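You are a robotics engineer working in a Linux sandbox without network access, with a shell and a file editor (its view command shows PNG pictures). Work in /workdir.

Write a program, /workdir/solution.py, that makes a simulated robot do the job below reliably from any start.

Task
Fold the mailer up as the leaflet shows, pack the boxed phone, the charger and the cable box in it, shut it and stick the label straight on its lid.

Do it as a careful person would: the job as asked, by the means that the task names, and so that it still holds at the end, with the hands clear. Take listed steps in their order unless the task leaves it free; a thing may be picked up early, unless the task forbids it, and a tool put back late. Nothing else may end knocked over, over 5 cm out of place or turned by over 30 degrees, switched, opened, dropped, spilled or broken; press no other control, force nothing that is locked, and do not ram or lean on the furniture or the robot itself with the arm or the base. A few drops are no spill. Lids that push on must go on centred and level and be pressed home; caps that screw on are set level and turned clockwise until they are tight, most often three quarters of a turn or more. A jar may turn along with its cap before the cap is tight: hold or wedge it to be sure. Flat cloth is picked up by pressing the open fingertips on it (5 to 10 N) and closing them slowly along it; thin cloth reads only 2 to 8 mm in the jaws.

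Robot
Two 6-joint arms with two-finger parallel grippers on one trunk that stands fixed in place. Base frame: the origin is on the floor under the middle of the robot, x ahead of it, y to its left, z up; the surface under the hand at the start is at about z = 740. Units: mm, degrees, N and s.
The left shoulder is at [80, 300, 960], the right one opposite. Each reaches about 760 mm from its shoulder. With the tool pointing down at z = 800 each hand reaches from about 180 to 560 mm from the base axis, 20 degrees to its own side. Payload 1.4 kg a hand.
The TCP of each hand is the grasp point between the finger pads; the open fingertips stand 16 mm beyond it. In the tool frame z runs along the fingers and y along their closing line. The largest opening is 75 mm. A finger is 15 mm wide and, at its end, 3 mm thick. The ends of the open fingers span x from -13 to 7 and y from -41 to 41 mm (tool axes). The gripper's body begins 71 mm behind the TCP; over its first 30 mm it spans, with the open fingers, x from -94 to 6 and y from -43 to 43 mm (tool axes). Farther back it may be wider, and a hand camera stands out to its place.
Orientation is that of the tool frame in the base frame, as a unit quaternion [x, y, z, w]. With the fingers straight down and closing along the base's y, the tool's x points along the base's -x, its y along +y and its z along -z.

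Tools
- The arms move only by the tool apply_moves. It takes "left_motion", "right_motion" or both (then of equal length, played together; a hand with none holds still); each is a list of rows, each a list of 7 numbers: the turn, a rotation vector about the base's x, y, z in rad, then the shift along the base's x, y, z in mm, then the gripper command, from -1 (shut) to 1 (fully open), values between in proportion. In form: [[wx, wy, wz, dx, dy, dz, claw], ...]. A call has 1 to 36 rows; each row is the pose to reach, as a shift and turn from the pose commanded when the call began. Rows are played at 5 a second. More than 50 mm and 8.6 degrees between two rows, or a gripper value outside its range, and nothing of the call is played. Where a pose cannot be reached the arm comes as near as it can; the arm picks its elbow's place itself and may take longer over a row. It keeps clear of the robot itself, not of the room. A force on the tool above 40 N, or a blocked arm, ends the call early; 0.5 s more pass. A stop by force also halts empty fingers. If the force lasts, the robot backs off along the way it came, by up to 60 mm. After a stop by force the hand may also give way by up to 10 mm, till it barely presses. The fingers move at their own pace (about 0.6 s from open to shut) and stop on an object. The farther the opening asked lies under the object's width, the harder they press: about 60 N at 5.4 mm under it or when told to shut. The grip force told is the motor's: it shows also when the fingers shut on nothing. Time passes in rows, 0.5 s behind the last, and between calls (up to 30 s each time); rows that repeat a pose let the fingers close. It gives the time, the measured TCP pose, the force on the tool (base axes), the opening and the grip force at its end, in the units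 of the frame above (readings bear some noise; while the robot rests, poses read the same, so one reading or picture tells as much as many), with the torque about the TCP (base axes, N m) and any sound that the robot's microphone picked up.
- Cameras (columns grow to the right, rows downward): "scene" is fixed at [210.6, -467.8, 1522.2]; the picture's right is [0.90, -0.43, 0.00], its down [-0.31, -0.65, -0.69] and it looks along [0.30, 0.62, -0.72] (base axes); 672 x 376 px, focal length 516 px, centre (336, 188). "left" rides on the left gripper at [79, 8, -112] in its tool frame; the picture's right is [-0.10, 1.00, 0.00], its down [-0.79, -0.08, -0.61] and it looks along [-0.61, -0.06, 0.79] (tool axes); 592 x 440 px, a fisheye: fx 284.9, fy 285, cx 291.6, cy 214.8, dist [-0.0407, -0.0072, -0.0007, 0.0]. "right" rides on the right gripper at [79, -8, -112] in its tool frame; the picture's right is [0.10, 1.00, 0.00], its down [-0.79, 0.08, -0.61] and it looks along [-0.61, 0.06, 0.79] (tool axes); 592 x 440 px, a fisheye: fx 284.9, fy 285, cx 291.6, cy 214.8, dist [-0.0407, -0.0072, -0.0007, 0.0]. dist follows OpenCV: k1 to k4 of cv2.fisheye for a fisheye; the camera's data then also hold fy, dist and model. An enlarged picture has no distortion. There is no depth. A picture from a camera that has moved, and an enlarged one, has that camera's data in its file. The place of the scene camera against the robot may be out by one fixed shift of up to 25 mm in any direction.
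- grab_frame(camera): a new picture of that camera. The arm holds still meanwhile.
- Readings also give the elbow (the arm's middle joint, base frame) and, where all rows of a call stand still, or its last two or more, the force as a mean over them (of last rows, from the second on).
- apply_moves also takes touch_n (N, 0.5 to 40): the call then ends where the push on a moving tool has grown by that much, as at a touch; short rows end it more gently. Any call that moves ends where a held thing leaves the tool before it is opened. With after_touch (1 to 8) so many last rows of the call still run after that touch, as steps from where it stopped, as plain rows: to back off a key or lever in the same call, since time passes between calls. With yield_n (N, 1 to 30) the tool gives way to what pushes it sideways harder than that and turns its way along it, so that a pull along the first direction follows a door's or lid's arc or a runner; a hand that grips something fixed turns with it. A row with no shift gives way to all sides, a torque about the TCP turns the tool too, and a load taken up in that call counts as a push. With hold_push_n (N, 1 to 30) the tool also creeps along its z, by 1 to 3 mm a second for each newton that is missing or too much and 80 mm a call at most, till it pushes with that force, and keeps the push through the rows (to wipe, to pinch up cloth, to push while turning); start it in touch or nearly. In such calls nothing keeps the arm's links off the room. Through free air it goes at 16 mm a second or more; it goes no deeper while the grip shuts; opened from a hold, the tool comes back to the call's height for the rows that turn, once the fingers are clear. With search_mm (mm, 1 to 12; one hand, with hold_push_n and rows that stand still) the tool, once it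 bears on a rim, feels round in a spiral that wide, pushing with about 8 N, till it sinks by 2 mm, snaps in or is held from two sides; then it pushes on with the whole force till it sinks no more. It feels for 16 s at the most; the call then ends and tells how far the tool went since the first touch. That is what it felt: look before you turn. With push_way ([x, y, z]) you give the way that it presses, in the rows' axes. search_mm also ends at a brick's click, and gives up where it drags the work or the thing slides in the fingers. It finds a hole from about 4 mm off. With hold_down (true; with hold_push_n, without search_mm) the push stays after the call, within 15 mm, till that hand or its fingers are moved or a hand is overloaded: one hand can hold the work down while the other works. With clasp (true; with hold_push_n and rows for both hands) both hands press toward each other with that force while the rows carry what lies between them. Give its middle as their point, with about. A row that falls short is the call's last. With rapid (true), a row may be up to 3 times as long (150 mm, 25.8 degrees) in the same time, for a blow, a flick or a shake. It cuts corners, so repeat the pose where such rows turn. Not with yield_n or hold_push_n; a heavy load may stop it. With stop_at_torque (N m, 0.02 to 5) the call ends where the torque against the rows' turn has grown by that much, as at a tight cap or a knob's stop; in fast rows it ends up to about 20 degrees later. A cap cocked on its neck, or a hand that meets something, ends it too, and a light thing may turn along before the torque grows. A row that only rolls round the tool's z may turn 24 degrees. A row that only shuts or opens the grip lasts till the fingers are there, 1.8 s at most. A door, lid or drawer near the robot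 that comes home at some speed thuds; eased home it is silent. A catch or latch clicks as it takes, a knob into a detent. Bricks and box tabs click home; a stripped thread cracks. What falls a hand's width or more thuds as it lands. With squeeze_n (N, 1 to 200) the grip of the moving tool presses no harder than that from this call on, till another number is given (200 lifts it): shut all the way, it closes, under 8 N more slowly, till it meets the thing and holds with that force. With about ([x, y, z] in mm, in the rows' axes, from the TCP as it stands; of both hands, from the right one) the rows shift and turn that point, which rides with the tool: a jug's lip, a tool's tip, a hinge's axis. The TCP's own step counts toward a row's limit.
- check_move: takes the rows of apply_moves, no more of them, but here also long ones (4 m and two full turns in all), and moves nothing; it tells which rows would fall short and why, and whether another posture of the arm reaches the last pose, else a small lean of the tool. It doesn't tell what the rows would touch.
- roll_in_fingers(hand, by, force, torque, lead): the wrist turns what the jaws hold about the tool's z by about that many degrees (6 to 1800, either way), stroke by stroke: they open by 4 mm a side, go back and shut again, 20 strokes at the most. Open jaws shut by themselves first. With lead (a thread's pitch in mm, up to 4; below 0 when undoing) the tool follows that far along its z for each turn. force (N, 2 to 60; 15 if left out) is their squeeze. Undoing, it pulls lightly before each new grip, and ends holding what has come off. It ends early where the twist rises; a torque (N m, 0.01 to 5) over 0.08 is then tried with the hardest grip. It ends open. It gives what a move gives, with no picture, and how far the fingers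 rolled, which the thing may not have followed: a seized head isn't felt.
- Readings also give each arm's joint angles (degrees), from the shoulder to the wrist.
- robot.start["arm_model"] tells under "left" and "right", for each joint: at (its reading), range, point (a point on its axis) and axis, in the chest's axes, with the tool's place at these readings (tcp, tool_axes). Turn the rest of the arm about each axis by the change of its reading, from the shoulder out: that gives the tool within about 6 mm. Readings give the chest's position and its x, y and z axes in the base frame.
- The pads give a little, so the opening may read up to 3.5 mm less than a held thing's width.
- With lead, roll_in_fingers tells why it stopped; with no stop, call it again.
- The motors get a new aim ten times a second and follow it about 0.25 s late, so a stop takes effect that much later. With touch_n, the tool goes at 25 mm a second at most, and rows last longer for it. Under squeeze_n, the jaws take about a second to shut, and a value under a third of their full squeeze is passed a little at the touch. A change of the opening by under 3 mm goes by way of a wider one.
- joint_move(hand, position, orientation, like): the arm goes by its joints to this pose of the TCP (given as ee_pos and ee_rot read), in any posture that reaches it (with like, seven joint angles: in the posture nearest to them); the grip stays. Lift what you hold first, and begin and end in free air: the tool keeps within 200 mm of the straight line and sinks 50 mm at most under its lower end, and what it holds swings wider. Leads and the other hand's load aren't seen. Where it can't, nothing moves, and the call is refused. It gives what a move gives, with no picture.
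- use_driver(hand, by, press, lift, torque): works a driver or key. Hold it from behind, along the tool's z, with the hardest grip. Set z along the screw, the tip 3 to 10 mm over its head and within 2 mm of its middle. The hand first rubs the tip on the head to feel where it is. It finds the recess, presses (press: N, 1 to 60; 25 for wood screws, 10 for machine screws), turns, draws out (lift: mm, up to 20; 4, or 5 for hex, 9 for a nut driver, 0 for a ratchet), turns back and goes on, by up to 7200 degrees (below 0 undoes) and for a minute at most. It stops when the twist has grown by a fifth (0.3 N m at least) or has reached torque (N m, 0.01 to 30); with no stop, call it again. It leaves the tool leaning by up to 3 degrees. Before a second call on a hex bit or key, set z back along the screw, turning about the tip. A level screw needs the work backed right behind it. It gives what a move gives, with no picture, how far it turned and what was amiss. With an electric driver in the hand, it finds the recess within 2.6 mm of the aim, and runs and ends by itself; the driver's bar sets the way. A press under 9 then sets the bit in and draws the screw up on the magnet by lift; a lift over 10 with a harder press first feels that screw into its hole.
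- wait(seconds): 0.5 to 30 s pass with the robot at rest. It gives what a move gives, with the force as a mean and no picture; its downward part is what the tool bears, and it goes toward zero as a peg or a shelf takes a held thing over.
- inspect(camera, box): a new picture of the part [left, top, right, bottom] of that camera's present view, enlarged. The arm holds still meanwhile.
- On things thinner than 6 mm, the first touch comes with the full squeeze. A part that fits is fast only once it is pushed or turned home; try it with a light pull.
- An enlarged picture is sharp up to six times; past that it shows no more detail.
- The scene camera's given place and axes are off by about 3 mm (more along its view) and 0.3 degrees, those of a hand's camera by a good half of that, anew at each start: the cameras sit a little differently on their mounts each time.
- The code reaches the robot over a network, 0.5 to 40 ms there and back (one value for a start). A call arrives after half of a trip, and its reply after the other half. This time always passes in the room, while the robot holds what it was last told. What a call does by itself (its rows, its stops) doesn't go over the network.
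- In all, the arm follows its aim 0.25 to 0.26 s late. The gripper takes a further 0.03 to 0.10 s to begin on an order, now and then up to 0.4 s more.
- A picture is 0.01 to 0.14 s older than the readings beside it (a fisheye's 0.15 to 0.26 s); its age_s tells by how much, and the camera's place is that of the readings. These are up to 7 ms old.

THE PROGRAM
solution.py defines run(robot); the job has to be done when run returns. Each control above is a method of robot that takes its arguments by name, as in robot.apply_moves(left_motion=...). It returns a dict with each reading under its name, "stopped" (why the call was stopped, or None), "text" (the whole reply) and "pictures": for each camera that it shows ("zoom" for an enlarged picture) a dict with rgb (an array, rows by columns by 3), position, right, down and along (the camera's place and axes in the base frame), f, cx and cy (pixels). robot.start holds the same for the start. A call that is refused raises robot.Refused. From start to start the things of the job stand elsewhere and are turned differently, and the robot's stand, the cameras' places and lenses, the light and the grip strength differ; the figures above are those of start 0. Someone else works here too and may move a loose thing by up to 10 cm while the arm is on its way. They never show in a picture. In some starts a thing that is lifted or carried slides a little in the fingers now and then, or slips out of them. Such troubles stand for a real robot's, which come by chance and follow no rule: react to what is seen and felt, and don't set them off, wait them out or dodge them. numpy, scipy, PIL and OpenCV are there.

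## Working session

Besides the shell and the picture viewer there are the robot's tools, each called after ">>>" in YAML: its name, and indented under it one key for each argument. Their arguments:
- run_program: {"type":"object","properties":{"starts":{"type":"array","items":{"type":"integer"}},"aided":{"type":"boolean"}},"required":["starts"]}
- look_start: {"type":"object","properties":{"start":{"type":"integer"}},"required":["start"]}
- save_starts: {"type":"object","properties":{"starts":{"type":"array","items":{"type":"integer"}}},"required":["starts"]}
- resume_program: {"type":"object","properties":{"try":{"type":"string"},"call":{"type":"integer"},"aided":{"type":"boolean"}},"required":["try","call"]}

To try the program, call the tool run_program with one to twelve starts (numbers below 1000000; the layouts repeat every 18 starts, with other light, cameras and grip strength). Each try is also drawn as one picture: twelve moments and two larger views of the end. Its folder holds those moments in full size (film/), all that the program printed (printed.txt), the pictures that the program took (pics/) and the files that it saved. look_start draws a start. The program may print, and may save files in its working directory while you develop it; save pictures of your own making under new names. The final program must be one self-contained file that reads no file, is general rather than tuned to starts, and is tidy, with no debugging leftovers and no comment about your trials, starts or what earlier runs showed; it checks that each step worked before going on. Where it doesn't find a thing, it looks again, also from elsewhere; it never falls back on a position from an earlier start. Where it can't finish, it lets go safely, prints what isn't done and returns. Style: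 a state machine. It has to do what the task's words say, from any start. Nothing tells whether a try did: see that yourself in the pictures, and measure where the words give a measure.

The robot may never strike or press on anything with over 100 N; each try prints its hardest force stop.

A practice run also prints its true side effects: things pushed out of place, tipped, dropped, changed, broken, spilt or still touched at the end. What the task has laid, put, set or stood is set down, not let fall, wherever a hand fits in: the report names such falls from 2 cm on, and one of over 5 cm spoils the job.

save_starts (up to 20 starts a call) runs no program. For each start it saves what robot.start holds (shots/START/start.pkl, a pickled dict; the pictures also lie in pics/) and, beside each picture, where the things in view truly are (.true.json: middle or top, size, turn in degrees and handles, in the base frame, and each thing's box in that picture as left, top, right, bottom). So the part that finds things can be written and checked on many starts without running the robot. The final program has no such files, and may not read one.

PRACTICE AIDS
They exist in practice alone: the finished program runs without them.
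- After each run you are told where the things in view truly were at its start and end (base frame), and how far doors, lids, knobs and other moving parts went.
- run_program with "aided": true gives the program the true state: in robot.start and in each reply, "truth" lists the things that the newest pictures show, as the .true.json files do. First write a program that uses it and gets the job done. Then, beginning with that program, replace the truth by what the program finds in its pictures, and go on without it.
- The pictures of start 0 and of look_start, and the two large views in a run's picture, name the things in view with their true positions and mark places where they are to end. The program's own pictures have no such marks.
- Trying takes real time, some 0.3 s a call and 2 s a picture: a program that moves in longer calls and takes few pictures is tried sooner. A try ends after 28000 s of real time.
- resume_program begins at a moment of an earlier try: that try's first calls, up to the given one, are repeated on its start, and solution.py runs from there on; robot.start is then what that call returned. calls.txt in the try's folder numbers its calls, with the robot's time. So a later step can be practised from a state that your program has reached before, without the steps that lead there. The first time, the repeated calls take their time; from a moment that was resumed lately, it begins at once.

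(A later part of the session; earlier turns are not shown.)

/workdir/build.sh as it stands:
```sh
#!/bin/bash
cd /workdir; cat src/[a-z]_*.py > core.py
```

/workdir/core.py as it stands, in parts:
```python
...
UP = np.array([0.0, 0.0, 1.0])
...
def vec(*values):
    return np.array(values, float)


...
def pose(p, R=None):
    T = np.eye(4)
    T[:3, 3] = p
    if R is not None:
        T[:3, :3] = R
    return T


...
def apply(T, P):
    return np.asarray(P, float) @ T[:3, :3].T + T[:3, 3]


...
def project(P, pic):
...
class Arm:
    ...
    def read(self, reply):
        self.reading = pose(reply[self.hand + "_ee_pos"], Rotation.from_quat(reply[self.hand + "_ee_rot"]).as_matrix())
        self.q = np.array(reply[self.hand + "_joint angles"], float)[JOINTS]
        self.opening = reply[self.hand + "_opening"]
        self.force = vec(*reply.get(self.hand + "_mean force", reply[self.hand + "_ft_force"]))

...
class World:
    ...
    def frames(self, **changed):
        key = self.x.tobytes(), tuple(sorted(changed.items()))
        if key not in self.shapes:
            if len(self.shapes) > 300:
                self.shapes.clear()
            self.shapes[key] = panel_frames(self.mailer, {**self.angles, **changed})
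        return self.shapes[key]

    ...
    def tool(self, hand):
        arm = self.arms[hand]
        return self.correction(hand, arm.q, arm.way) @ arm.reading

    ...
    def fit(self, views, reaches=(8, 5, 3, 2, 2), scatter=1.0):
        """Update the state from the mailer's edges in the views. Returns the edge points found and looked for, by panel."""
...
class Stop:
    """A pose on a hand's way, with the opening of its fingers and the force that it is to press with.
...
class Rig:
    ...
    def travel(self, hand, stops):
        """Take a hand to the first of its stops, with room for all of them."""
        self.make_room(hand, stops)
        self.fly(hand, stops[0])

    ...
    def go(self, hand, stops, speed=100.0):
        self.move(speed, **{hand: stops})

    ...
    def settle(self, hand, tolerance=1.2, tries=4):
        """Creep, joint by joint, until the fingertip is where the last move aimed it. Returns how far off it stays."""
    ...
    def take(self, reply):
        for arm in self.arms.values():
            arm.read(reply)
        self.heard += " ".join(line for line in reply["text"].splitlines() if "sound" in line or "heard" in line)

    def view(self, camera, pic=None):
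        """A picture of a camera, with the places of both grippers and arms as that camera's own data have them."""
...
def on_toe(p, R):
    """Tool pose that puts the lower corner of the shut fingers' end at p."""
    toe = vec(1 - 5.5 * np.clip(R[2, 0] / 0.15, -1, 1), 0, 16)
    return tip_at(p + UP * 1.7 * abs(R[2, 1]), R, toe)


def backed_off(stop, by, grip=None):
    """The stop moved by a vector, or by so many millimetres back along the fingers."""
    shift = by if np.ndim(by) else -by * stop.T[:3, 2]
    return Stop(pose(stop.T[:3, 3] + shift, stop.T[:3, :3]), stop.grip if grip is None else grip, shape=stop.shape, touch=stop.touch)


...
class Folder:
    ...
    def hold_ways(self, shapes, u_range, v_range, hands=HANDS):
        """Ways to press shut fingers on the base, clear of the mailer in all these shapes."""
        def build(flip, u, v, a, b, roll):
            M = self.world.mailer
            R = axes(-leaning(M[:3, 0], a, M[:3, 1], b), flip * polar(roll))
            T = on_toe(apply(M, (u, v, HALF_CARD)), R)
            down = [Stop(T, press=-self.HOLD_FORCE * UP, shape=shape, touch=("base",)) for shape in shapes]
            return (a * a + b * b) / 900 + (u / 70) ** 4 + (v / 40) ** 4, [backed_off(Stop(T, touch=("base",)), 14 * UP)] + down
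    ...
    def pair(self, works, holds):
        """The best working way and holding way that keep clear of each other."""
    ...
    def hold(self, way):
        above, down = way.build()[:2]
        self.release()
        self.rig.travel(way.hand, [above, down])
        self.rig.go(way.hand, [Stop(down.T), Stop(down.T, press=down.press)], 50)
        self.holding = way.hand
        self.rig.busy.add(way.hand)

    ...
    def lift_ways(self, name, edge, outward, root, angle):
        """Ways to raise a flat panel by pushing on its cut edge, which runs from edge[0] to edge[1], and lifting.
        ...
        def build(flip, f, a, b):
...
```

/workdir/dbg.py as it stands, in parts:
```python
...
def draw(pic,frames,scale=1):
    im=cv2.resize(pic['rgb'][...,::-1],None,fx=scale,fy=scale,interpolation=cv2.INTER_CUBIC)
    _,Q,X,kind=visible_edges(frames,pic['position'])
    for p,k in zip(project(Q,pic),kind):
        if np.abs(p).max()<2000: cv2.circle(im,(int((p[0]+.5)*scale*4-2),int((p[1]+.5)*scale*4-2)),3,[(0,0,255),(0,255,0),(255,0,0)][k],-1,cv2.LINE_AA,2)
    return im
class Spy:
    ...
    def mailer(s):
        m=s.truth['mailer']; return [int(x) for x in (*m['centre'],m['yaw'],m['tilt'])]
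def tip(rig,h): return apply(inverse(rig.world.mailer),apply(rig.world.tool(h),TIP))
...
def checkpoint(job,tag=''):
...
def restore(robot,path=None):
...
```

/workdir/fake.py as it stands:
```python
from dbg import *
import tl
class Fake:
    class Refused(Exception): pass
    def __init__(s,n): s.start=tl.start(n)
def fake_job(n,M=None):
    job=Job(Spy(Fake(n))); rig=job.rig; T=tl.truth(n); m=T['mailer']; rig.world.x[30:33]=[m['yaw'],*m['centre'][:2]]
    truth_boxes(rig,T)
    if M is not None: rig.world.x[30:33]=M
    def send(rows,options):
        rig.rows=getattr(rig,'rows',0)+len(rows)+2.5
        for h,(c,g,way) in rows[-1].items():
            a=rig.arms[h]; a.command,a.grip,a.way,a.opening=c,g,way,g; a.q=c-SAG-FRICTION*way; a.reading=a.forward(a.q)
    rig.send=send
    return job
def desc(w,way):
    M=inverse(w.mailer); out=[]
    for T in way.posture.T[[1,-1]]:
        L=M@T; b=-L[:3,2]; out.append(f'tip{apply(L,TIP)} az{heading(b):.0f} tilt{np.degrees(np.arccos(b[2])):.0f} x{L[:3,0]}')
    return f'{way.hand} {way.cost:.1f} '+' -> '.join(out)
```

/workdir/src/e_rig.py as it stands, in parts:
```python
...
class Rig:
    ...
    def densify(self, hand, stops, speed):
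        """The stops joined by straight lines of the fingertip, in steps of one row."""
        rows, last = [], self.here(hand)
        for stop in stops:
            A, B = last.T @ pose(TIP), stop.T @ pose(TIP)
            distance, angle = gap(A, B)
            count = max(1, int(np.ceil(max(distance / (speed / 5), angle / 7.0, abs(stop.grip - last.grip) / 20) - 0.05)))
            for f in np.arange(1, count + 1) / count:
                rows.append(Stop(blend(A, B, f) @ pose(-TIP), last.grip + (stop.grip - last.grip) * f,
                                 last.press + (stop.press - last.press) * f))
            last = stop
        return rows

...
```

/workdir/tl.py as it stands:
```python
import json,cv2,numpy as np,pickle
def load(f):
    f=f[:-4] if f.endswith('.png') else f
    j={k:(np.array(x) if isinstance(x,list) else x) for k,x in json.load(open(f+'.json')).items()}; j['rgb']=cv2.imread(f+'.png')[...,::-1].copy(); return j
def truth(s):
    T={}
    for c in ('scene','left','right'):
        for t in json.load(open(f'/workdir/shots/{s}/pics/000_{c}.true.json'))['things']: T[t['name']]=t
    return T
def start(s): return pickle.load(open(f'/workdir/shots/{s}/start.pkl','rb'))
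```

>>> resume_program:
  try: "019_start10"
  call: 10
  aided: true

```text
start 10: the program crashed; ended at 17 s after 3 calls; force stops 1, the hardest at 40 N; side effects: none; picture: runs/020_start10/film.png
truly, at the start (base frame, mm): mailer middle [359.0, -2.0, 741.0], turned -91.0 degrees; boxed phone middle [293.0, 288.0, 750.0], turned -84.0 degrees; mailer inside top [363.0, -2.0, 743.0], turned -91.0 degrees; charger middle [450.0, 286.0, 753.0], turned 91.0 degrees; cable box middle [505.0, 185.0, 749.0], turned 11.0 degrees; label middle [465.0, -295.0, 815.0], turned -103.0 degrees; mailer right outer wall middle [357.0, -128.0, 741.0], turned to -0.0 degrees (shut 90.0, open 0.0); mailer left inner wall middle [363.0, 190.0, 741.0], turned to 0.0 degrees (shut 90.0, open 0.0); mailer right front ear middle [272.0, -118.0, 741.0], turned to -0.0 degrees (shut 90.0, open 0.0); mailer right wall top middle [357.0, -160.0, 741.0], turned to 0.0 degrees (shut 90.0, open 0.0); mailer left wall top middle [362.0, 157.0, 741.0], turned to 0.0 degrees (shut 90.0, open 0.0); mailer front wall middle [273.0, 0.0, 741.0], turned to 0.0 degrees (shut 90.0, open 0.0); mailer right inner wall middle [356.0, -193.0, 741.0], turned to 0.0 degrees (shut 90.0, open 0.0); mailer left outer wall middle [362.0, 124.0, 741.0], turned to -0.0 degrees (shut 90.0, open 0.0); mailer left front ear middle [276.0, 118.0, 741.0], turned to -0.0 degrees (shut 90.0, open 0.0); mailer right back ear middle [443.0, -121.0, 741.0], turned to 0.0 degrees (shut 90.0, open 0.0)
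truly, at the end (base frame, mm): mailer middle [359.0, -2.0, 741.0], turned -91.0 degrees; boxed phone middle [293.0, 288.0, 750.0], turned -84.0 degrees; mailer inside top [363.0, -2.0, 743.0], turned -91.0 degrees; charger middle [450.0, 286.0, 753.0], turned 91.0 degrees; cable box middle [505.0, 185.0, 749.0], turned 11.0 degrees; label middle [465.0, -295.0, 815.0], turned -103.0 degrees; mailer back wall middle [447.0, -3.0, 742.0], turned to 0.0 degrees (shut 90.0, open 0.0); mailer right outer wall middle [357.0, -128.0, 742.0], turned to 0.0 degrees (shut 90.0, open 0.0); mailer right back ear middle [443.0, -121.0, 742.0], turned to 0.0 degrees (shut 90.0, open 0.0); mailer right wall top middle [357.0, -160.0, 742.0], turned to -0.0 degrees (shut 90.0, open 0.0); mailer front wall middle [273.0, 0.0, 742.0], turned to -0.0 degrees (shut 90.0, open 0.0); mailer right front ear middle [272.0, -118.0, 742.0], turned to 0.0 degrees (shut 90.0, open 0.0); mailer right inner wall middle [356.0, -193.0, 742.0], turned to -0.0 degrees (shut 90.0, open 0.0); mailer lid middle [532.0, -5.0, 742.0], turned to -0.0 degrees (shut 90.0, open 0.0); mailer right lid wing middle [531.0, -111.0, 742.0], turned to -0.0 degrees (shut 90.0, open 0.0); mailer left back ear middle [447.0, 115.0, 742.0], turned to 0.0 degrees (shut 90.0, open 0.0)
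truly, parts that move: mailer right outer wall turns from 90 (shut) to 0 (open) degrees: -0 at the start, -0 to -0 on the way, 0 at the end; mailer left inner wall turns from 90 (shut) to 0 (open) degrees: 0 at the start, 0 to 0 on the way, 0 at the end; mailer right front ear turns from 90 (shut) to 0 (open) degrees: -0 at the start, -0 to -0 on the way, 0 at the end; mailer right wall top turns from 90 (shut) to 0 (open) degrees: 0 at the start, 0 to 0 on the way, -0 at the end; mailer left wall top turns from 90 (shut) to 0 (open) degrees: 0 at the start, 0 to 0 on the way, 0 at the end; mailer front wall turns from 90 (shut) to 0 (open) degrees: 0 at the start, 0 to 0 on the way, -0 at the end; mailer right inner wall turns from 90 (shut) to 0 (open) degrees: 0 at the start, 0 to 0 on the way, -0 at the end; mailer left outer wall turns from 90 (shut) to 0 (open) degrees: -0 at the start, -0 to -0 on the way, -0 at the end
left 0.0 tip[ -83.3 -121.3    3.7] az-131 tilt4 x[-1. -0. -0.] -> tip[ -83.3 -124.5   36.5] az-131 tilt4 x[-1. -0. -0.]
right 0.5 tip[51.8 20.9  2.3] az110 tilt8 x[ 0.4 -0.9  0.1] -> tip[51.8 20.9  2.3] az110 tilt8 x[ 0.4 -0.9  0.1]
STOPPED 13 stopped in row 4 (right hand): the force on the tool passed its limit at 40 N (the readings are from after the stop); the commanded pose is now the measured one
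Traceback (most recent call last):
  File "solution.py", line 11, in run
    f.hold(b)
    ~~~~~~^^^
  File "/workdir/core.py", line 1131, in hold
    self.rig.go(way.hand, [Stop(down.T), Stop(down.T, press=down.press)], 50)
    ~~~~~~~~~~~^^^^^^^^^^^^^^^^^^^^^^^^^^^^^^^^^^^^^^^^^^^^^^^^^^^^^^^^^^^^^^
  File "/workdir/core.py", line 953, in go
    self.move(speed, **{hand: stops})
    ~~~~~~~~~^^^^^^^^^^^^^^^^^^^^^^^^
  File "/workdir/core.py", line 950, in move
    self.follow({hand: self.densify(hand, way, speed) for hand, way in stops.items()}, hold)
    ~~~~~~~~~~~^^^^^^^^^^^^^^^^^^^^^^^^^^^^^^^^^^^^^^^^^^^^^^^^^^^^^^^^^^^^^^^^^^^^^^^^^^^^^
  File "/workdir/core.py", line 959, in follow
    self.play(plans, hold)
    ~~~~~~~~~^^^^^^^^^^^^^
  File "/workdir/core.py", line 998, in play
    self.send(rows[first:first + 36], options)
    ~~~~~~~~~^^^^^^^^^^^^^^^^^^^^^^^^^^^^^^^^^
  File "/workdir/core.py", line 1019, in send
    raise Trouble(f"the move was stopped: {reply['stopped'] or 'out of reach'}")
core.Trouble: the move was stopped: stopped in row 4 (right hand): the force on the tool passed its limit at 40 N (the readings are from after the stop); the commanded pose is now the measured one
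```

```bash
cd /workdir && tail -16 runs/006_start10/printed.txt | cut -c1-150; grep -h "^(.*\[" runs/014_start10/printed.txt | head -3
```

```text
   1.    7.1 -91.6 357.3  -4.3 738.5] [array([ 0.4, -0.4, -0.7,  0.6, -0.3,  0.1]), array([-0.3,  0. ,  0.7, -0.2, -0.1,  0.7])]
saved s0.pkl call 9
10 0 [-13.   -5.3   3.8] [-0.4 -1.4  2.7] [-0.5  1.1  0.5 -0.7 -0.4 -0.7]
    243 246 [-0.3 -0.3 -0.2  1.5 -1.9 -1.7]
5 0 [-7.9  2.6  4. ] [-5.4  3.4  2.2] [-0.5  1.1 -0.7 -0.7  0.6 -0.5]
    250 257 [-0.2 -0.6 -0.2  2.3 -1.6 -1.6]
1.5 0 [-8.1  3.9  2.8] [ 1.  -1.8  6.6] [-0.4  1.5  1.7 -0.8 -1.   0.7]
    253 260 [-0.4 -0.3  0.2  1.5 -2.3 -1.4]
1.5 3 [-7.3  4.9  2.8] [ 2.6 -3.4  9.2] [-0.4  2.3  1.9  2.7 -1.   0.8]
1.5 6 [-7.5  4.6  2.5] [ 2.8 -3.2 11.7] [-0.4  3.3  2.3  3.6 -1.   0.8]
1.5 10 [-8.2  3.9  1.9] [ 2.5 -2.6 14.9] [-0.4  4.5  2.6  5.2 -1.   0.7]
    254 260 [-0.5 -0.2  0.3  1.2 -2.5 -0.8]
1.5 15 [-9.3  2.9  1.1] [-0.8 -0.1 18.6] [-0.4  5.8  3.3  6.2 -1.   0.7]
1.5 6 [-7.6  4.6  2.6] [-0.9  0.3 12.1] [-0.3  3.4  1.9  4.1 -1.   0.7]
1.5 0 [-6.7  5.3  3.2] [-0.9  0.3  6.9] [-0.3  1.8  1.   2.7 -0.9  0.6]
    255 261 [-0.2  0.1  0.3  0.3 -1.  -1.9]
(10.4, 0.1) [144.1 -80.6   8.4] [-0.6 -3.4 -4.2]
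(23.3, 0.0) [141.8 -79.7  20.1] [ 0.8 -6.1 -3.5]
(41.6, 0.0) [133.4 -79.2  33.6] [ 0.2 -6.4 -1.3]
```

```bash
cd /workdir && cp solution.py s_front.py && cat > solution.py <<'E'
import sys; sys.path.insert(0,'/workdir')
from dbg import *
from fake import desc
def run(robot):
    job,resumed=restore(robot); rig=job.rig; w=rig.world; f=job.folder; robot=rig.robot
    H=f.hold_ways([{'front':a} for a in (0,150)],(-75,75),(-20,45))
    L=f.lift_ways('front',[(-85,-116.3),(85,-116.3)],(0,-1),'front',40)
    c,a,b=f.pair(L,H)
    above, down = b.build()[:2]; h=b.hand; A=rig.arms[h]
    def st(t): print(t,tip(rig,h),A.force,A.command-A.q,A.q)
    rig.travel(b.hand, [above,down]); st('above')
    for F in (0,3,6,9,13):
        rig.go(b.hand, [Stop(down.T,press=-F*UP)], 50); st(F)
    rig.take(robot.wait(seconds=2)); st('wait')
E
```

```text
(no output)
```

>>> resume_program:
  try: "019_start10"
  call: 10
  aided: true

```text
start 10: the program ran to its end; ended at 23 s after 8 calls; force stops 0; side effects: wm box is still touched; picture: runs/021_start10/film.png
truly, at the start (base frame, mm): mailer middle [359.0, -2.0, 741.0], turned -91.0 degrees; boxed phone middle [293.0, 288.0, 750.0], turned -84.0 degrees; mailer inside top [363.0, -2.0, 743.0], turned -91.0 degrees; charger middle [450.0, 286.0, 753.0], turned 91.0 degrees; cable box middle [505.0, 185.0, 749.0], turned 11.0 degrees; label middle [465.0, -295.0, 815.0], turned -103.0 degrees; mailer right outer wall middle [357.0, -128.0, 741.0], turned to -0.0 degrees (shut 90.0, open 0.0); mailer left inner wall middle [363.0, 190.0, 741.0], turned to 0.0 degrees (shut 90.0, open 0.0); mailer right front ear middle [272.0, -118.0, 741.0], turned to -0.0 degrees (shut 90.0, open 0.0); mailer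 right wall top middle [357.0, -160.0, 741.0], turned to 0.0 degrees (shut 90.0, open 0.0); mailer left wall top middle [362.0, 157.0, 741.0], turned to 0.0 degrees (shut 90.0, open 0.0); mailer front wall middle [273.0, 0.0, 741.0], turned to 0.0 degrees (shut 90.0, open 0.0); mailer right inner wall middle [356.0, -193.0, 741.0], turned to 0.0 degrees (shut 90.0, open 0.0); mailer left outer wall middle [362.0, 124.0, 741.0], turned to -0.0 degrees (shut 90.0, open 0.0); mailer left front ear middle [276.0, 118.0, 741.0], turned to -0.0 degrees (shut 90.0, open 0.0); mailer right back ear middle [443.0, -121.0, 741.0], turned to 0.0 degrees (shut 90.0, open 0.0)
truly, at the end (base frame, mm): mailer middle [360.0, -2.0, 741.0], turned -91.0 degrees; boxed phone middle [293.0, 288.0, 750.0], turned -84.0 degrees; mailer inside top [364.0, -2.0, 743.0], turned -91.0 degrees; charger middle [450.0, 286.0, 753.0], turned 91.0 degrees; cable box middle [505.0, 185.0, 749.0], turned 11.0 degrees; label middle [465.0, -295.0, 815.0], turned -103.0 degrees; mailer back wall middle [447.0, -3.0, 741.0], turned to 0.0 degrees (shut 90.0, open 0.0); mailer right outer wall middle [358.0, -128.0, 741.0], turned to 0.0 degrees (shut 90.0, open 0.0); mailer right back ear middle [443.0, -122.0, 741.0], turned to 0.0 degrees (shut 90.0, open 0.0); mailer right wall top middle [357.0, -161.0, 742.0], turned to -0.0 degrees (shut 90.0, open 0.0); mailer front wall middle [273.0, 0.0, 742.0], turned to 0.0 degrees (shut 90.0, open 0.0); mailer right front ear middle [272.0, -119.0, 741.0], turned to 0.0 degrees (shut 90.0, open 0.0); mailer right inner wall middle [356.0, -193.0, 742.0], turned to -0.0 degrees (shut 90.0, open 0.0); mailer lid middle [532.0, -5.0, 742.0], turned to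 -0.0 degrees (shut 90.0, open 0.0); mailer right lid wing middle [531.0, -112.0, 742.0], turned to 0.0 degrees (shut 90.0, open 0.0); mailer left back ear middle [447.0, 115.0, 742.0], turned to 0.0 degrees (shut 90.0, open 0.0)
truly, parts that move: mailer right outer wall turns from 90 (shut) to 0 (open) degrees: -0 at the start, -0 to -0 on the way, 0 at the end; mailer left inner wall turns from 90 (shut) to 0 (open) degrees: 0 at the start, 0 to 0 on the way, 0 at the end; mailer right front ear turns from 90 (shut) to 0 (open) degrees: -0 at the start, -0 to -0 on the way, 0 at the end; mailer right wall top turns from 90 (shut) to 0 (open) degrees: 0 at the start, 0 to 0 on the way, -0 at the end; mailer left wall top turns from 90 (shut) to 0 (open) degrees: 0 at the start, 0 to 0 on the way, 0 at the end; mailer front wall turns from 90 (shut) to 0 (open) degrees: 0 at the start, 0 to 0 on the way, 0 at the end; mailer right inner wall turns from 90 (shut) to 0 (open) degrees: 0 at the start, 0 to 0 on the way, -0 at the end; mailer left outer wall turns from 90 (shut) to 0 (open) degrees: -0 at the start, -0 to -0 on the way, -0 at the end
above [50.2 22.6 17.8] [-8.2 -7.   1.1] [ 0.3  1.4 -1.5  1.4  0.6  0.9] [36.  57.1 68.  59.7 87.9 12.4]
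0 [50.  21.   3.9] [1.  0.5 2.9] [ 0.2  1.5  0.3 -0.5 -0.6  0.6] [36.1 58.5 68.8 57.3 87.1 12.7]
3 [49.6 21.6  1.6] [-5.5 -2.3  3.4] [-0.5  1.6 -0.4 -0.5  1.3 -0.7] [35.7 59.2 67.8 58.2 87.5 11.9]
6 [49.5 22.2  1.1] [-7.9 -3.   6.4] [-0.5  2.3 -0.1 -1.6  1.5 -0.6] [35.7 59.3 67.8 58.  87.5 11.8]
9 [49.3 22.5  0.3] [-9.1 -3.8  8.2] [-0.5  3.   0.3 -3.   1.8 -0.6] [35.7 59.5 67.7 58.  87.5 11.8]
13 [49.2 22.3 -0.2] [-7.2 -3.3 11.6] [-0.5  3.8  1.1 -4.9  2.1 -0.7] [35.7 59.7 67.4 58.1 87.6 11.8]
wait [49.2 22.3 -0.3] [-6.8 -2.9 12.1] [-0.5  3.8  1.1 -5.   2.1 -0.7] [35.7 59.7 67.4 58.2 87.6 11.8]
```

```bash
cd /workdir && python - <<'E'
s=open('src/e_rig.py').read()
s=s.replace('''            count = max(1, int(np.ceil(max(distance / (speed / 5), angle / 7.0, abs(stop.grip - last.grip) / 20) - 0.05)))
''','''            needs = distance * 5 / speed, angle / 7, abs(stop.grip - last.grip) / 20, np.linalg.norm(stop.press - last.press) / 2.6
            count = max(1, int(np.ceil(max(needs) - 0.05)))
''')
open('src/e_rig.py','w').write(s)
s=open('src/g_fold.py').read()
s=s.replace("[Stop(down.T), Stop(down.T, press=down.press)], 50)","[Stop(down.T), down], 35)")
open('src/g_fold.py','w').write(s)
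E
./build.sh; cp s_front.py solution.py
```

```text
(no output)
```

>>> resume_program:
  try: "019_start10"
  call: 10
  aided: true

```text
start 10: the program ran to its end; ended at 48 s after 32 calls; force stops 0; side effects: wm box is still touched; picture: runs/022_start10/film.png
truly, at the start (base frame, mm): mailer middle [359.0, -2.0, 741.0], turned -91.0 degrees; boxed phone middle [293.0, 288.0, 750.0], turned -84.0 degrees; mailer inside top [363.0, -2.0, 743.0], turned -91.0 degrees; charger middle [450.0, 286.0, 753.0], turned 91.0 degrees; cable box middle [505.0, 185.0, 749.0], turned 11.0 degrees; label middle [465.0, -295.0, 815.0], turned -103.0 degrees; mailer right outer wall middle [357.0, -128.0, 741.0], turned to -0.0 degrees (shut 90.0, open 0.0); mailer left inner wall middle [363.0, 190.0, 741.0], turned to 0.0 degrees (shut 90.0, open 0.0); mailer right front ear middle [272.0, -118.0, 741.0], turned to -0.0 degrees (shut 90.0, open 0.0); mailer right wall top middle [357.0, -160.0, 741.0], turned to 0.0 degrees (shut 90.0, open 0.0); mailer left wall top middle [362.0, 157.0, 741.0], turned to 0.0 degrees (shut 90.0, open 0.0); mailer front wall middle [273.0, 0.0, 741.0], turned to 0.0 degrees (shut 90.0, open 0.0); mailer right inner wall middle [356.0, -193.0, 741.0], turned to 0.0 degrees (shut 90.0, open 0.0); mailer left outer wall middle [362.0, 124.0, 741.0], turned to -0.0 degrees (shut 90.0, open 0.0); mailer left front ear middle [276.0, 118.0, 741.0], turned to -0.0 degrees (shut 90.0, open 0.0); mailer right back ear middle [443.0, -121.0, 741.0], turned to 0.0 degrees (shut 90.0, open 0.0)
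truly, at the end (base frame, mm): mailer middle [360.0, -2.0, 741.0], turned -91.0 degrees; boxed phone middle [293.0, 288.0, 750.0], turned -84.0 degrees; mailer inside top [364.0, -2.0, 743.0], turned -91.0 degrees; charger middle [450.0, 286.0, 753.0], turned 91.0 degrees; cable box middle [505.0, 185.0, 749.0], turned 11.0 degrees; label middle [465.0, -295.0, 815.0], turned -103.0 degrees; mailer left front ear middle [276.0, 118.0, 742.0], turned to 0.0 degrees (shut 90.0, open 0.0); mailer back wall middle [447.0, -3.0, 742.0], turned to 0.0 degrees (shut 90.0, open 0.0); mailer right outer wall middle [357.0, -128.0, 742.0], turned to 0.0 degrees (shut 90.0, open 0.0); mailer right back ear middle [443.0, -122.0, 742.0], turned to 0.0 degrees (shut 90.0, open 0.0); mailer front wall middle [273.0, 0.0, 742.0], turned to -0.0 degrees (shut 90.0, open 0.0); mailer right wall top middle [357.0, -160.0, 742.0], turned to -0.0 degrees (shut 90.0, open 0.0); mailer right front ear middle [272.0, -118.0, 742.0], turned to 0.0 degrees (shut 90.0, open 0.0); mailer left outer wall middle [362.0, 124.0, 742.0], turned to 0.0 degrees (shut 90.0, open 0.0); mailer right inner wall middle [356.0, -193.0, 742.0], turned to -0.0 degrees (shut 90.0, open 0.0); mailer lid middle [532.0, -5.0, 742.0], turned to -0.0 degrees (shut 90.0, open 0.0)
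truly, parts that move: mailer right outer wall turns from 90 (shut) to 0 (open) degrees: -0 at the start, -0 to -0 on the way, 0 at the end; mailer left inner wall turns from 90 (shut) to 0 (open) degrees: 0 at the start, 0 to 0 on the way, 0 at the end; mailer right front ear turns from 90 (shut) to 0 (open) degrees: -0 at the start, -0 to -0 on the way, 0 at the end; mailer right wall top turns from 90 (shut) to 0 (open) degrees: 0 at the start, 0 to 0 on the way, -0 at the end; mailer left wall top turns from 90 (shut) to 0 (open) degrees: 0 at the start, 0 to 0 on the way, -0 at the end; mailer front wall turns from 90 (shut) to 0 (open) degrees: 0 at the start, 0 to 0 on the way, -0 at the end; mailer right inner wall turns from 90 (shut) to 0 (open) degrees: 0 at the start, 0 to 0 on the way, -0 at the end; mailer left outer wall turns from 90 (shut) to 0 (open) degrees: -0 at the start, -0 to -0 on the way, 0 at the end
left 0.0 tip[ -83.3 -121.3    3.7] az-131 tilt4 x[-1. -0. -0.] -> tip[ -83.3 -124.5   36.5] az-131 tilt4 x[-1. -0. -0.]
right 0.5 tip[51.8 20.9  2.3] az110 tilt8 x[ 0.4 -0.9  0.1] -> tip[51.8 20.9  2.3] az110 tilt8 x[ 0.4 -0.9  0.1]
lifted #22 true:  [359, -2, 741, -91, 0] L[ -83.5 -123.7   35.3] R[50.  22.7 -0.6]
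lifted #32 true:  [359, -2, 741, -91, 0] L[ -83.6 -124.5   36.1] R[50.1 22.4 -1. ]
lifted #42 true:  [360, -2, 741, -91, 0] L[ -83.7 -123.3   36.3] R[50.3 22.4 -1.1]
```

```bash
cd /workdir && cat > solution.py <<'E'
import sys; sys.path.insert(0,'/workdir')
from dbg import *
from fake import desc
def run(robot):
    job,resumed=restore(robot); rig=job.rig; w=rig.world; f=job.folder; robot=rig.robot
    H=f.hold_ways([{'front':a} for a in (0,150)],(-75,75),(-20,45))
    L=f.lift_ways('front',[(-45,-116.3),(-25,-116.3)],(0,-1),'front',40)
    c,a,b=f.pair(L,H); print(desc(w,a)); print(desc(w,b))
    f.hold(b); h=a.hand; A=rig.arms[h]
    def st(t): print(t,robot.fresh.get('mailer front wall',{}).get('now'),tip(rig,h),A.force@w.mailer[:3,:3],robot.mailer())
    rig.travel(a.hand,a.build()); w.fit([rig.view(a.hand)]); checkpoint(job,'ready')
    for F in (5,8):
        _, near, foot, half, top, away = a.build(); out=w.mailer[:3,:3]@vec(0,-1,0)
        rig.go(h, [near], 60); rig.settle(h, 1.5, 3); st('near')
        rig.go(h, [backed_off(foot, out - 2 * UP), backed_off(foot, -5 * out - 2 * UP)], 30); st('slid')
        rig.go(h, [Stop(backed_off(foot, -UP).T, press=-F*out)], 30); st('pushed'); rig.view(h)
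        for z in (3,6,10,15,22):
            rig.go(h,[Stop(backed_off(foot,z*UP-out*(59-np.sqrt(59**2-z*z))).T,press=-F*out)],30); st(z)
        rig.go(h,[Stop(rig.goal[h].T),away],60); st('away')
E
```

```text
(no output)
```

>>> resume_program:
  try: "019_start10"
  call: 10
  aided: true

```text
start 10: the program ran to its end; ended at 45 s after 26 calls; force stops 0; side effects: wm box is still touched; picture: runs/023_start10/film.png
truly, at the start (base frame, mm): mailer middle [359.0, -2.0, 741.0], turned -91.0 degrees; boxed phone middle [293.0, 288.0, 750.0], turned -84.0 degrees; mailer inside top [363.0, -2.0, 743.0], turned -91.0 degrees; charger middle [450.0, 286.0, 753.0], turned 91.0 degrees; cable box middle [505.0, 185.0, 749.0], turned 11.0 degrees; label middle [465.0, -295.0, 815.0], turned -103.0 degrees; mailer right outer wall middle [357.0, -128.0, 741.0], turned to -0.0 degrees (shut 90.0, open 0.0); mailer left inner wall middle [363.0, 190.0, 741.0], turned to 0.0 degrees (shut 90.0, open 0.0); mailer right front ear middle [272.0, -118.0, 741.0], turned to -0.0 degrees (shut 90.0, open 0.0); mailer right wall top middle [357.0, -160.0, 741.0], turned to 0.0 degrees (shut 90.0, open 0.0); mailer left wall top middle [362.0, 157.0, 741.0], turned to 0.0 degrees (shut 90.0, open 0.0); mailer front wall middle [273.0, 0.0, 741.0], turned to 0.0 degrees (shut 90.0, open 0.0); mailer right inner wall middle [356.0, -193.0, 741.0], turned to 0.0 degrees (shut 90.0, open 0.0); mailer left outer wall middle [362.0, 124.0, 741.0], turned to -0.0 degrees (shut 90.0, open 0.0); mailer left front ear middle [276.0, 118.0, 741.0], turned to -0.0 degrees (shut 90.0, open 0.0); mailer right back ear middle [443.0, -121.0, 741.0], turned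 to 0.0 degrees (shut 90.0, open 0.0)
truly, at the end (base frame, mm): mailer middle [360.0, -2.0, 741.0], turned -91.0 degrees; boxed phone middle [293.0, 288.0, 750.0], turned -84.0 degrees; mailer inside top [364.0, -2.0, 743.0], turned -91.0 degrees; charger middle [450.0, 286.0, 753.0], turned 91.0 degrees; cable box middle [505.0, 185.0, 749.0], turned 11.0 degrees; label middle [465.0, -295.0, 815.0], turned -103.0 degrees; mailer back wall middle [447.0, -3.0, 741.0], turned to 0.0 degrees (shut 90.0, open 0.0); mailer front wall middle [273.0, 0.0, 741.0], turned to -0.0 degrees (shut 90.0, open 0.0); mailer left front ear middle [276.0, 118.0, 742.0], turned to 0.0 degrees (shut 90.0, open 0.0); mailer right back ear middle [443.0, -121.0, 741.0], turned to 0.0 degrees (shut 90.0, open 0.0); mailer right outer wall middle [357.0, -128.0, 741.0], turned to 0.0 degrees (shut 90.0, open 0.0); mailer lid middle [532.0, -5.0, 742.0], turned to -0.0 degrees (shut 90.0, open 0.0); mailer left back ear middle [447.0, 115.0, 742.0], turned to 0.0 degrees (shut 90.0, open 0.0); mailer left outer wall middle [362.0, 124.0, 741.0], turned to 0.0 degrees (shut 90.0, open 0.0); mailer right wall top middle [357.0, -160.0, 742.0], turned to -0.0 degrees (shut 90.0, open 0.0); mailer right front ear middle [272.0, -118.0, 741.0], turned to 0.0 degrees (shut 90.0, open 0.0)
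truly, parts that move: mailer right outer wall turns from 90 (shut) to 0 (open) degrees: -0 at the start, -0 to -0 on the way, 0 at the end; mailer left inner wall turns from 90 (shut) to 0 (open) degrees: 0 at the start, 0 to 0 on the way, 0 at the end; mailer right front ear turns from 90 (shut) to 0 (open) degrees: -0 at the start, -0 to -0 on the way, 0 at the end; mailer right wall top turns from 90 (shut) to 0 (open) degrees: 0 at the start, 0 to 0 on the way, -0 at the end; mailer left wall top turns from 90 (shut) to 0 (open) degrees: 0 at the start, 0 to 0 on the way, 0 at the end; mailer front wall turns from 90 (shut) to 0 (open) degrees: 0 at the start, 0 to 0 on the way, -0 at the end; mailer right inner wall turns from 90 (shut) to 0 (open) degrees: 0 at the start, 0 to 0 on the way, 0 at the end; mailer left outer wall turns from 90 (shut) to 0 (open) degrees: -0 at the start, -0 to -0 on the way, 0 at the end
left 0.1 tip[ -44.3 -121.3    3.6] az-85 tilt3 x[-1. -0.  0.] -> tip[ -44.3 -124.5   36.4] az-85 tilt3 x[-1. -0.  0.]
right 0.6 tip[ 8.7 25.2  3. ] az37 tilt21 x[ 0.9 -0.4 -0.2] -> tip[ 8.7 25.2  3. ] az37 tilt21 x[ 0.9 -0.4 -0.2]
== CK ready call 16 t=23 cpu=2
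near -0.0 [ -45.2 -121.6    2.8] [ 1.8 -1.1  2.5] [359, -2, 741, -91, 0]
slid -0.0 [ -44.3 -118.8    1.1] [-4.4 -4.9  4.3] [359, -2, 741, -91, 0]
pushed -0.0 [-36.6 -96.6   1.7] [ 5.2  2.2 -3.2] [360, -2, 741, -91, 0]
3 -0.0 [-31.9 -90.7   8.4] [-1.1 -0.3 -3.3] [360, -2, 741, -91, 0]
6 -0.0 [-32.7 -91.   11. ] [-1.5  0.8 -3.5] [360, -2, 741, -91, 0]
10 -0.0 [-32.5 -90.4  14.5] [-0.9 -0.9 -3.6] [360, -2, 741, -91, 0]
15 -0.0 [-34.7 -85.9  19.9] [-0.5 -1.8 -3.7] [360, -2, 741, -91, 0]
22 -0.0 [-34.4 -83.9  26.9] [ 0.5 -1.1 -4.1] [360, -2, 741, -91, 0]
away -0.0 [ -48.3 -122.4   36.7] [ 2.6  2.8 -2. ] [360, -2, 741, -91, 0]
near -0.0 [ -44.8 -122.5    2.9] [ 0.2 -0.9  2.4] [360, -2, 741, -91, 0]
slid -0.0 [ -42.6 -119.     1.2] [-2.2 -5.3  3.1] [360, -2, 741, -91, 0]
pushed -0.0 [-30.2 -79.5   5.3] [ 4.2  0.9 -3.4] [360, -2, 741, -91, 0]
3 -0.0 [-24.9 -75.5  12.2] [ 0.6 -1.1 -3.9] [360, -2, 741, -91, 0]
6 -0.0 [-26.2 -76.2  15. ] [ 0.4 -1.8 -2.7] [360, -2, 741, -91, 0]
10 -0.0 [-25.9 -75.5  19.1] [ 0.1 -1.9 -4.2] [360, -2, 741, -91, 0]
15 -0.0 [-29.2 -68.8  25.1] [ 0.  -1.1 -3.7] [360, -2, 741, -91, 0]
22 -0.0 [-29.6 -66.8  32. ] [-0.3 -1.1 -3.6] [360, -2, 741, -91, 0]
away -0.0 [ -48.8 -122.6   36.7] [ 3.1  2.9 -2.4] [360, -2, 741, -91, 0]
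```

```bash
cd /workdir && python - <<'E'
s=open('solution.py').read()
i=s.index("    H=f.hold_ways"); j=s.index("    for F in")
s=s[:i]+'''    h='left'; A=rig.arms[h]; T0=rig.goal[h].T
    def st(t): print(t,robot.fresh.get('mailer front wall',{}).get('now'),tip(rig,h),A.force@w.mailer[:3,:3],robot.mailer())
    out=w.mailer[:3,:3]@vec(0,-1,0); R=T0[:3,:3]
    def S(v,z,fo=0,fz=0): return Stop(on_toe(apply(w.mailer,(-44,-116.3-2-v,z-1.5)),R),press=-fo*out-fz*UP)
    for F in (5,8):
        rig.go(h,[S(3,5)],60); rig.settle(h,1.5,3); st('near')
        rig.go(h,[S(2,-1),S(2,-1,0,4)],30); st('down')
        rig.go(h,[S(0,-1,F,4)],30); st('pushed')
        for z in (0,3,6,10,15,22,30):
            rig.go(h,[S(-(59-np.sqrt(59**2-z*z)),z,F)],30); st(z)
        rig.go(h,[Stop(rig.goal[h].T),S(15,35)],60); st('away')
        if robot.fresh['mailer front wall']['now']>5: break
    checkpoint(job,'lifted')
'''
open('solution.py','w').write(s)
E
```

```text
(no output)
```

>>> resume_program:
  try: "023_start10"
  call: 16
  aided: true

```text
start 10: the program ran to its end; ended at 52 s after 25 calls; force stops 0; side effects: wm box is still touched; picture: runs/024_start10/film.png
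truly, at the start (base frame, mm): mailer middle [359.0, -2.0, 741.0], turned -91.0 degrees; boxed phone middle [293.0, 288.0, 750.0], turned -84.0 degrees; mailer inside top [363.0, -2.0, 743.0], turned -91.0 degrees; charger middle [450.0, 286.0, 753.0], turned 91.0 degrees; cable box middle [505.0, 185.0, 749.0], turned 11.0 degrees; label middle [465.0, -295.0, 815.0], turned -103.0 degrees; mailer right outer wall middle [357.0, -128.0, 741.0], turned to -0.0 degrees (shut 90.0, open 0.0); mailer left inner wall middle [363.0, 190.0, 741.0], turned to 0.0 degrees (shut 90.0, open 0.0); mailer right front ear middle [272.0, -118.0, 741.0], turned to -0.0 degrees (shut 90.0, open 0.0); mailer right wall top middle [357.0, -160.0, 741.0], turned to 0.0 degrees (shut 90.0, open 0.0); mailer left wall top middle [362.0, 157.0, 741.0], turned to 0.0 degrees (shut 90.0, open 0.0); mailer front wall middle [273.0, 0.0, 741.0], turned to 0.0 degrees (shut 90.0, open 0.0); mailer right inner wall middle [356.0, -193.0, 741.0], turned to 0.0 degrees (shut 90.0, open 0.0); mailer left outer wall middle [362.0, 124.0, 741.0], turned to -0.0 degrees (shut 90.0, open 0.0); mailer left front ear middle [276.0, 118.0, 741.0], turned to -0.0 degrees (shut 90.0, open 0.0); mailer right back ear middle [443.0, -121.0, 741.0], turned to 0.0 degrees (shut 90.0, open 0.0)
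truly, at the end (base frame, mm): mailer middle [360.0, -2.0, 741.0], turned -91.0 degrees; boxed phone middle [293.0, 288.0, 750.0], turned -84.0 degrees; mailer inside top [364.0, -2.0, 743.0], turned -91.0 degrees; charger middle [450.0, 286.0, 753.0], turned 91.0 degrees; cable box middle [505.0, 185.0, 749.0], turned 11.0 degrees; label middle [465.0, -295.0, 815.0], turned -103.0 degrees; mailer back wall middle [447.0, -3.0, 741.0], turned to 0.0 degrees (shut 90.0, open 0.0); mailer front wall middle [273.0, 0.0, 741.0], turned to -0.0 degrees (shut 90.0, open 0.0); mailer left front ear middle [276.0, 118.0, 742.0], turned to 0.0 degrees (shut 90.0, open 0.0); mailer right back ear middle [443.0, -122.0, 741.0], turned to 0.0 degrees (shut 90.0, open 0.0); mailer right outer wall middle [357.0, -128.0, 741.0], turned to 0.0 degrees (shut 90.0, open 0.0); mailer lid middle [532.0, -5.0, 742.0], turned to -0.0 degrees (shut 90.0, open 0.0); mailer left back ear middle [448.0, 115.0, 742.0], turned to 0.0 degrees (shut 90.0, open 0.0); mailer left outer wall middle [362.0, 124.0, 741.0], turned to 0.0 degrees (shut 90.0, open 0.0); mailer right wall top middle [357.0, -160.0, 742.0], turned to -0.0 degrees (shut 90.0, open 0.0); mailer right front ear middle [272.0, -118.0, 742.0], turned to 0.0 degrees (shut 90.0, open 0.0)
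truly, parts that move: mailer right outer wall turns from 90 (shut) to 0 (open) degrees: -0 at the start, -0 to -0 on the way, 0 at the end; mailer left inner wall turns from 90 (shut) to 0 (open) degrees: 0 at the start, 0 to 0 on the way, 0 at the end; mailer right front ear turns from 90 (shut) to 0 (open) degrees: -0 at the start, -0 to -0 on the way, 0 at the end; mailer right wall top turns from 90 (shut) to 0 (open) degrees: 0 at the start, 0 to 0 on the way, -0 at the end; mailer left wall top turns from 90 (shut) to 0 (open) degrees: 0 at the start, 0 to 0 on the way, 0 at the end; mailer front wall turns from 90 (shut) to 0 (open) degrees: 0 at the start, 0 to 0 on the way, -0 at the end; mailer right inner wall turns from 90 (shut) to 0 (open) degrees: 0 at the start, 0 to 0 on the way, 0 at the end; mailer left outer wall turns from 90 (shut) to 0 (open) degrees: -0 at the start, -0 to -0 on the way, 0 at the end
near -0.0 [ -45.1 -121.5    3. ] [-0.3 -1.6  3.4] [359, -2, 741, -91, 0]
down -0.0 [ -45.8 -120.8    1.1] [-5.9 -5.   9. ] [359, -2, 741, -91, 0]
pushed -0.0 [ -43.4 -113.4    1.1] [-4.9 -7.1  5.6] [359, -2, 741, -91, 0]
0 -0.0 [-35.5 -93.7   3.8] [ 0.6 -0.3 -3.7] [359, -2, 741, -91, 0]
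3 -0.0 [-33.7 -92.4   6.4] [ 0.4 -0.4 -3.7] [359, -2, 741, -91, 0]
6 -0.0 [-32.2 -91.3   9.2] [ 0.1 -1.4 -4.2] [359, -2, 741, -91, 0]
10 -0.0 [-31.8 -91.   13.2] [-0.3 -1.4 -4.2] [359, -2, 741, -91, 0]
15 -0.0 [-32.1 -90.9  18. ] [-0.7 -1.6 -4.1] [359, -2, 741, -91, 0]
22 -0.0 [-32.3 -88.   25.5] [ 0.6 -1.3 -4.2] [359, -2, 741, -91, 0]
30 -0.0 [-32.8 -84.5  32.9] [ 0.2 -1.  -3.8] [359, -2, 741, -91, 0]
away -0.0 [ -44.5 -133.1   31.6] [ 4.7  3.4 -2.6] [359, -2, 741, -91, 0]
near -0.0 [ -45.  -120.8    3.9] [-5.7 -2.2  2.3] [359, -2, 741, -91, 0]
down -0.0 [ -44.8 -120.2    1. ] [ 2.3 -0.8 10.4] [359, -2, 741, -91, 0]
pushed -0.0 [-39.3 -96.9   1.3] [-5.5 -6.8  2.4] [360, -2, 741, -91, 0]
0 -0.0 [-28.8 -76.    8.3] [ 1.5 -1.  -3.4] [360, -2, 741, -91, 0]
3 -0.0 [-27.4 -75.2  11. ] [ 0.7 -0.5 -3.7] [360, -2, 741, -91, 0]
6 -0.0 [-26.4 -73.8  13.4] [-0.9 -1.3 -3.4] [360, -2, 741, -91, 0]
10 -0.0 [-26.3 -73.7  17.7] [-0.3 -1.4 -3.8] [360, -2, 741, -91, 0]
15 -0.0 [-26.5 -73.5  22.7] [ 0.4 -1.5 -3.6] [360, -2, 741, -91, 0]
22 -0.0 [-26.6 -70.2  29.9] [ 0.4 -1.4 -3.5] [360, -2, 741, -91, 0]
30 -0.0 [-27.3 -66.2  38.1] [ 0.6 -2.9 -3.6] [360, -2, 741, -91, 0]
away -0.0 [ -43.8 -133.9   32.4] [ 4.6  3.9 -1.7] [360, -2, 741, -91, 0]
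== CK lifted call 41 t=52 cpu=1
```

```bash
cd /workdir && ls runs/023_start10/pics; cat > t2.py <<'E'
from fake import *
import tl
class R: 
    Refused=Exception; start={'clock':1}
f=sorted(glob.glob('ck/2[23].*'),key=os.path.getmtime)[-1]
job,_=restore(R(),f); rig=job.rig; w=rig.world
print(w.x[:24].reshape(4,6),w.x[24:34]); print(np.sqrt(np.diag(w.P))[:34])
p=tl.load(sorted(glob.glob('runs/023_start10/pics/*left.png'))[0])
v=rig.view('left',p); w.fit([v]); pic=w.pic(v); print(v.rest)
im=draw(pic,w.frames(),3)
T=rig.arms['left'].reading
for P,c,pc in ((apply(T,[(-4.5,0,16),(6.5,0,16)]),(0,255,255),p),(apply(pose(v.rest[3:])@w.tool('left'),[(-4.5,0,16),(6.5,0,16)]),(255,0,255),pic)):
    for q in project(P,pc): cv2.circle(im,tuple(int((x+.5)*3) for x in q),2,c,-1); print(q)
cv2.imwrite('v/a.png',im[350:1100,450:1450])
E
python t2.py
```

```text
020_left.json
020_left.png
025_left.json
025_left.png
037_left.json
037_left.png
[[ 0.8 -0.3  1.5 -1.8 -1.4 -2.1]
 [-0.8 -0.2 -0.3 -0.6  2.4 -1.7]
 [-0.7  0.8  0.4  1.5  0.2 -0.4]
 [ 0.3  0.1  0.2  0.  -1.2 -1.5]] [  0.    0.2  -0.6  -2.   -0.7   5.7 -91.7 358.   -5.  737.9]
[0.3 0.3 0.4 0.3 0.2 0.3 0.2 0.2 0.2 0.6 0.6 0.7 0.2 0.4 0.5 0.3 0.2 0.3 0.1 0.1 0.2 0.6 0.6 0.7 0.2 0.2 0.2 4.5 2.8 4.2 0.2 1.3 1.6 0.9]
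[-0.1 -0.2 -0.1  0.8 -1.   0.5]
[293.  190.4]
[290.9 172.7]
[283.6 187.4]
[281.2 169.7]
```

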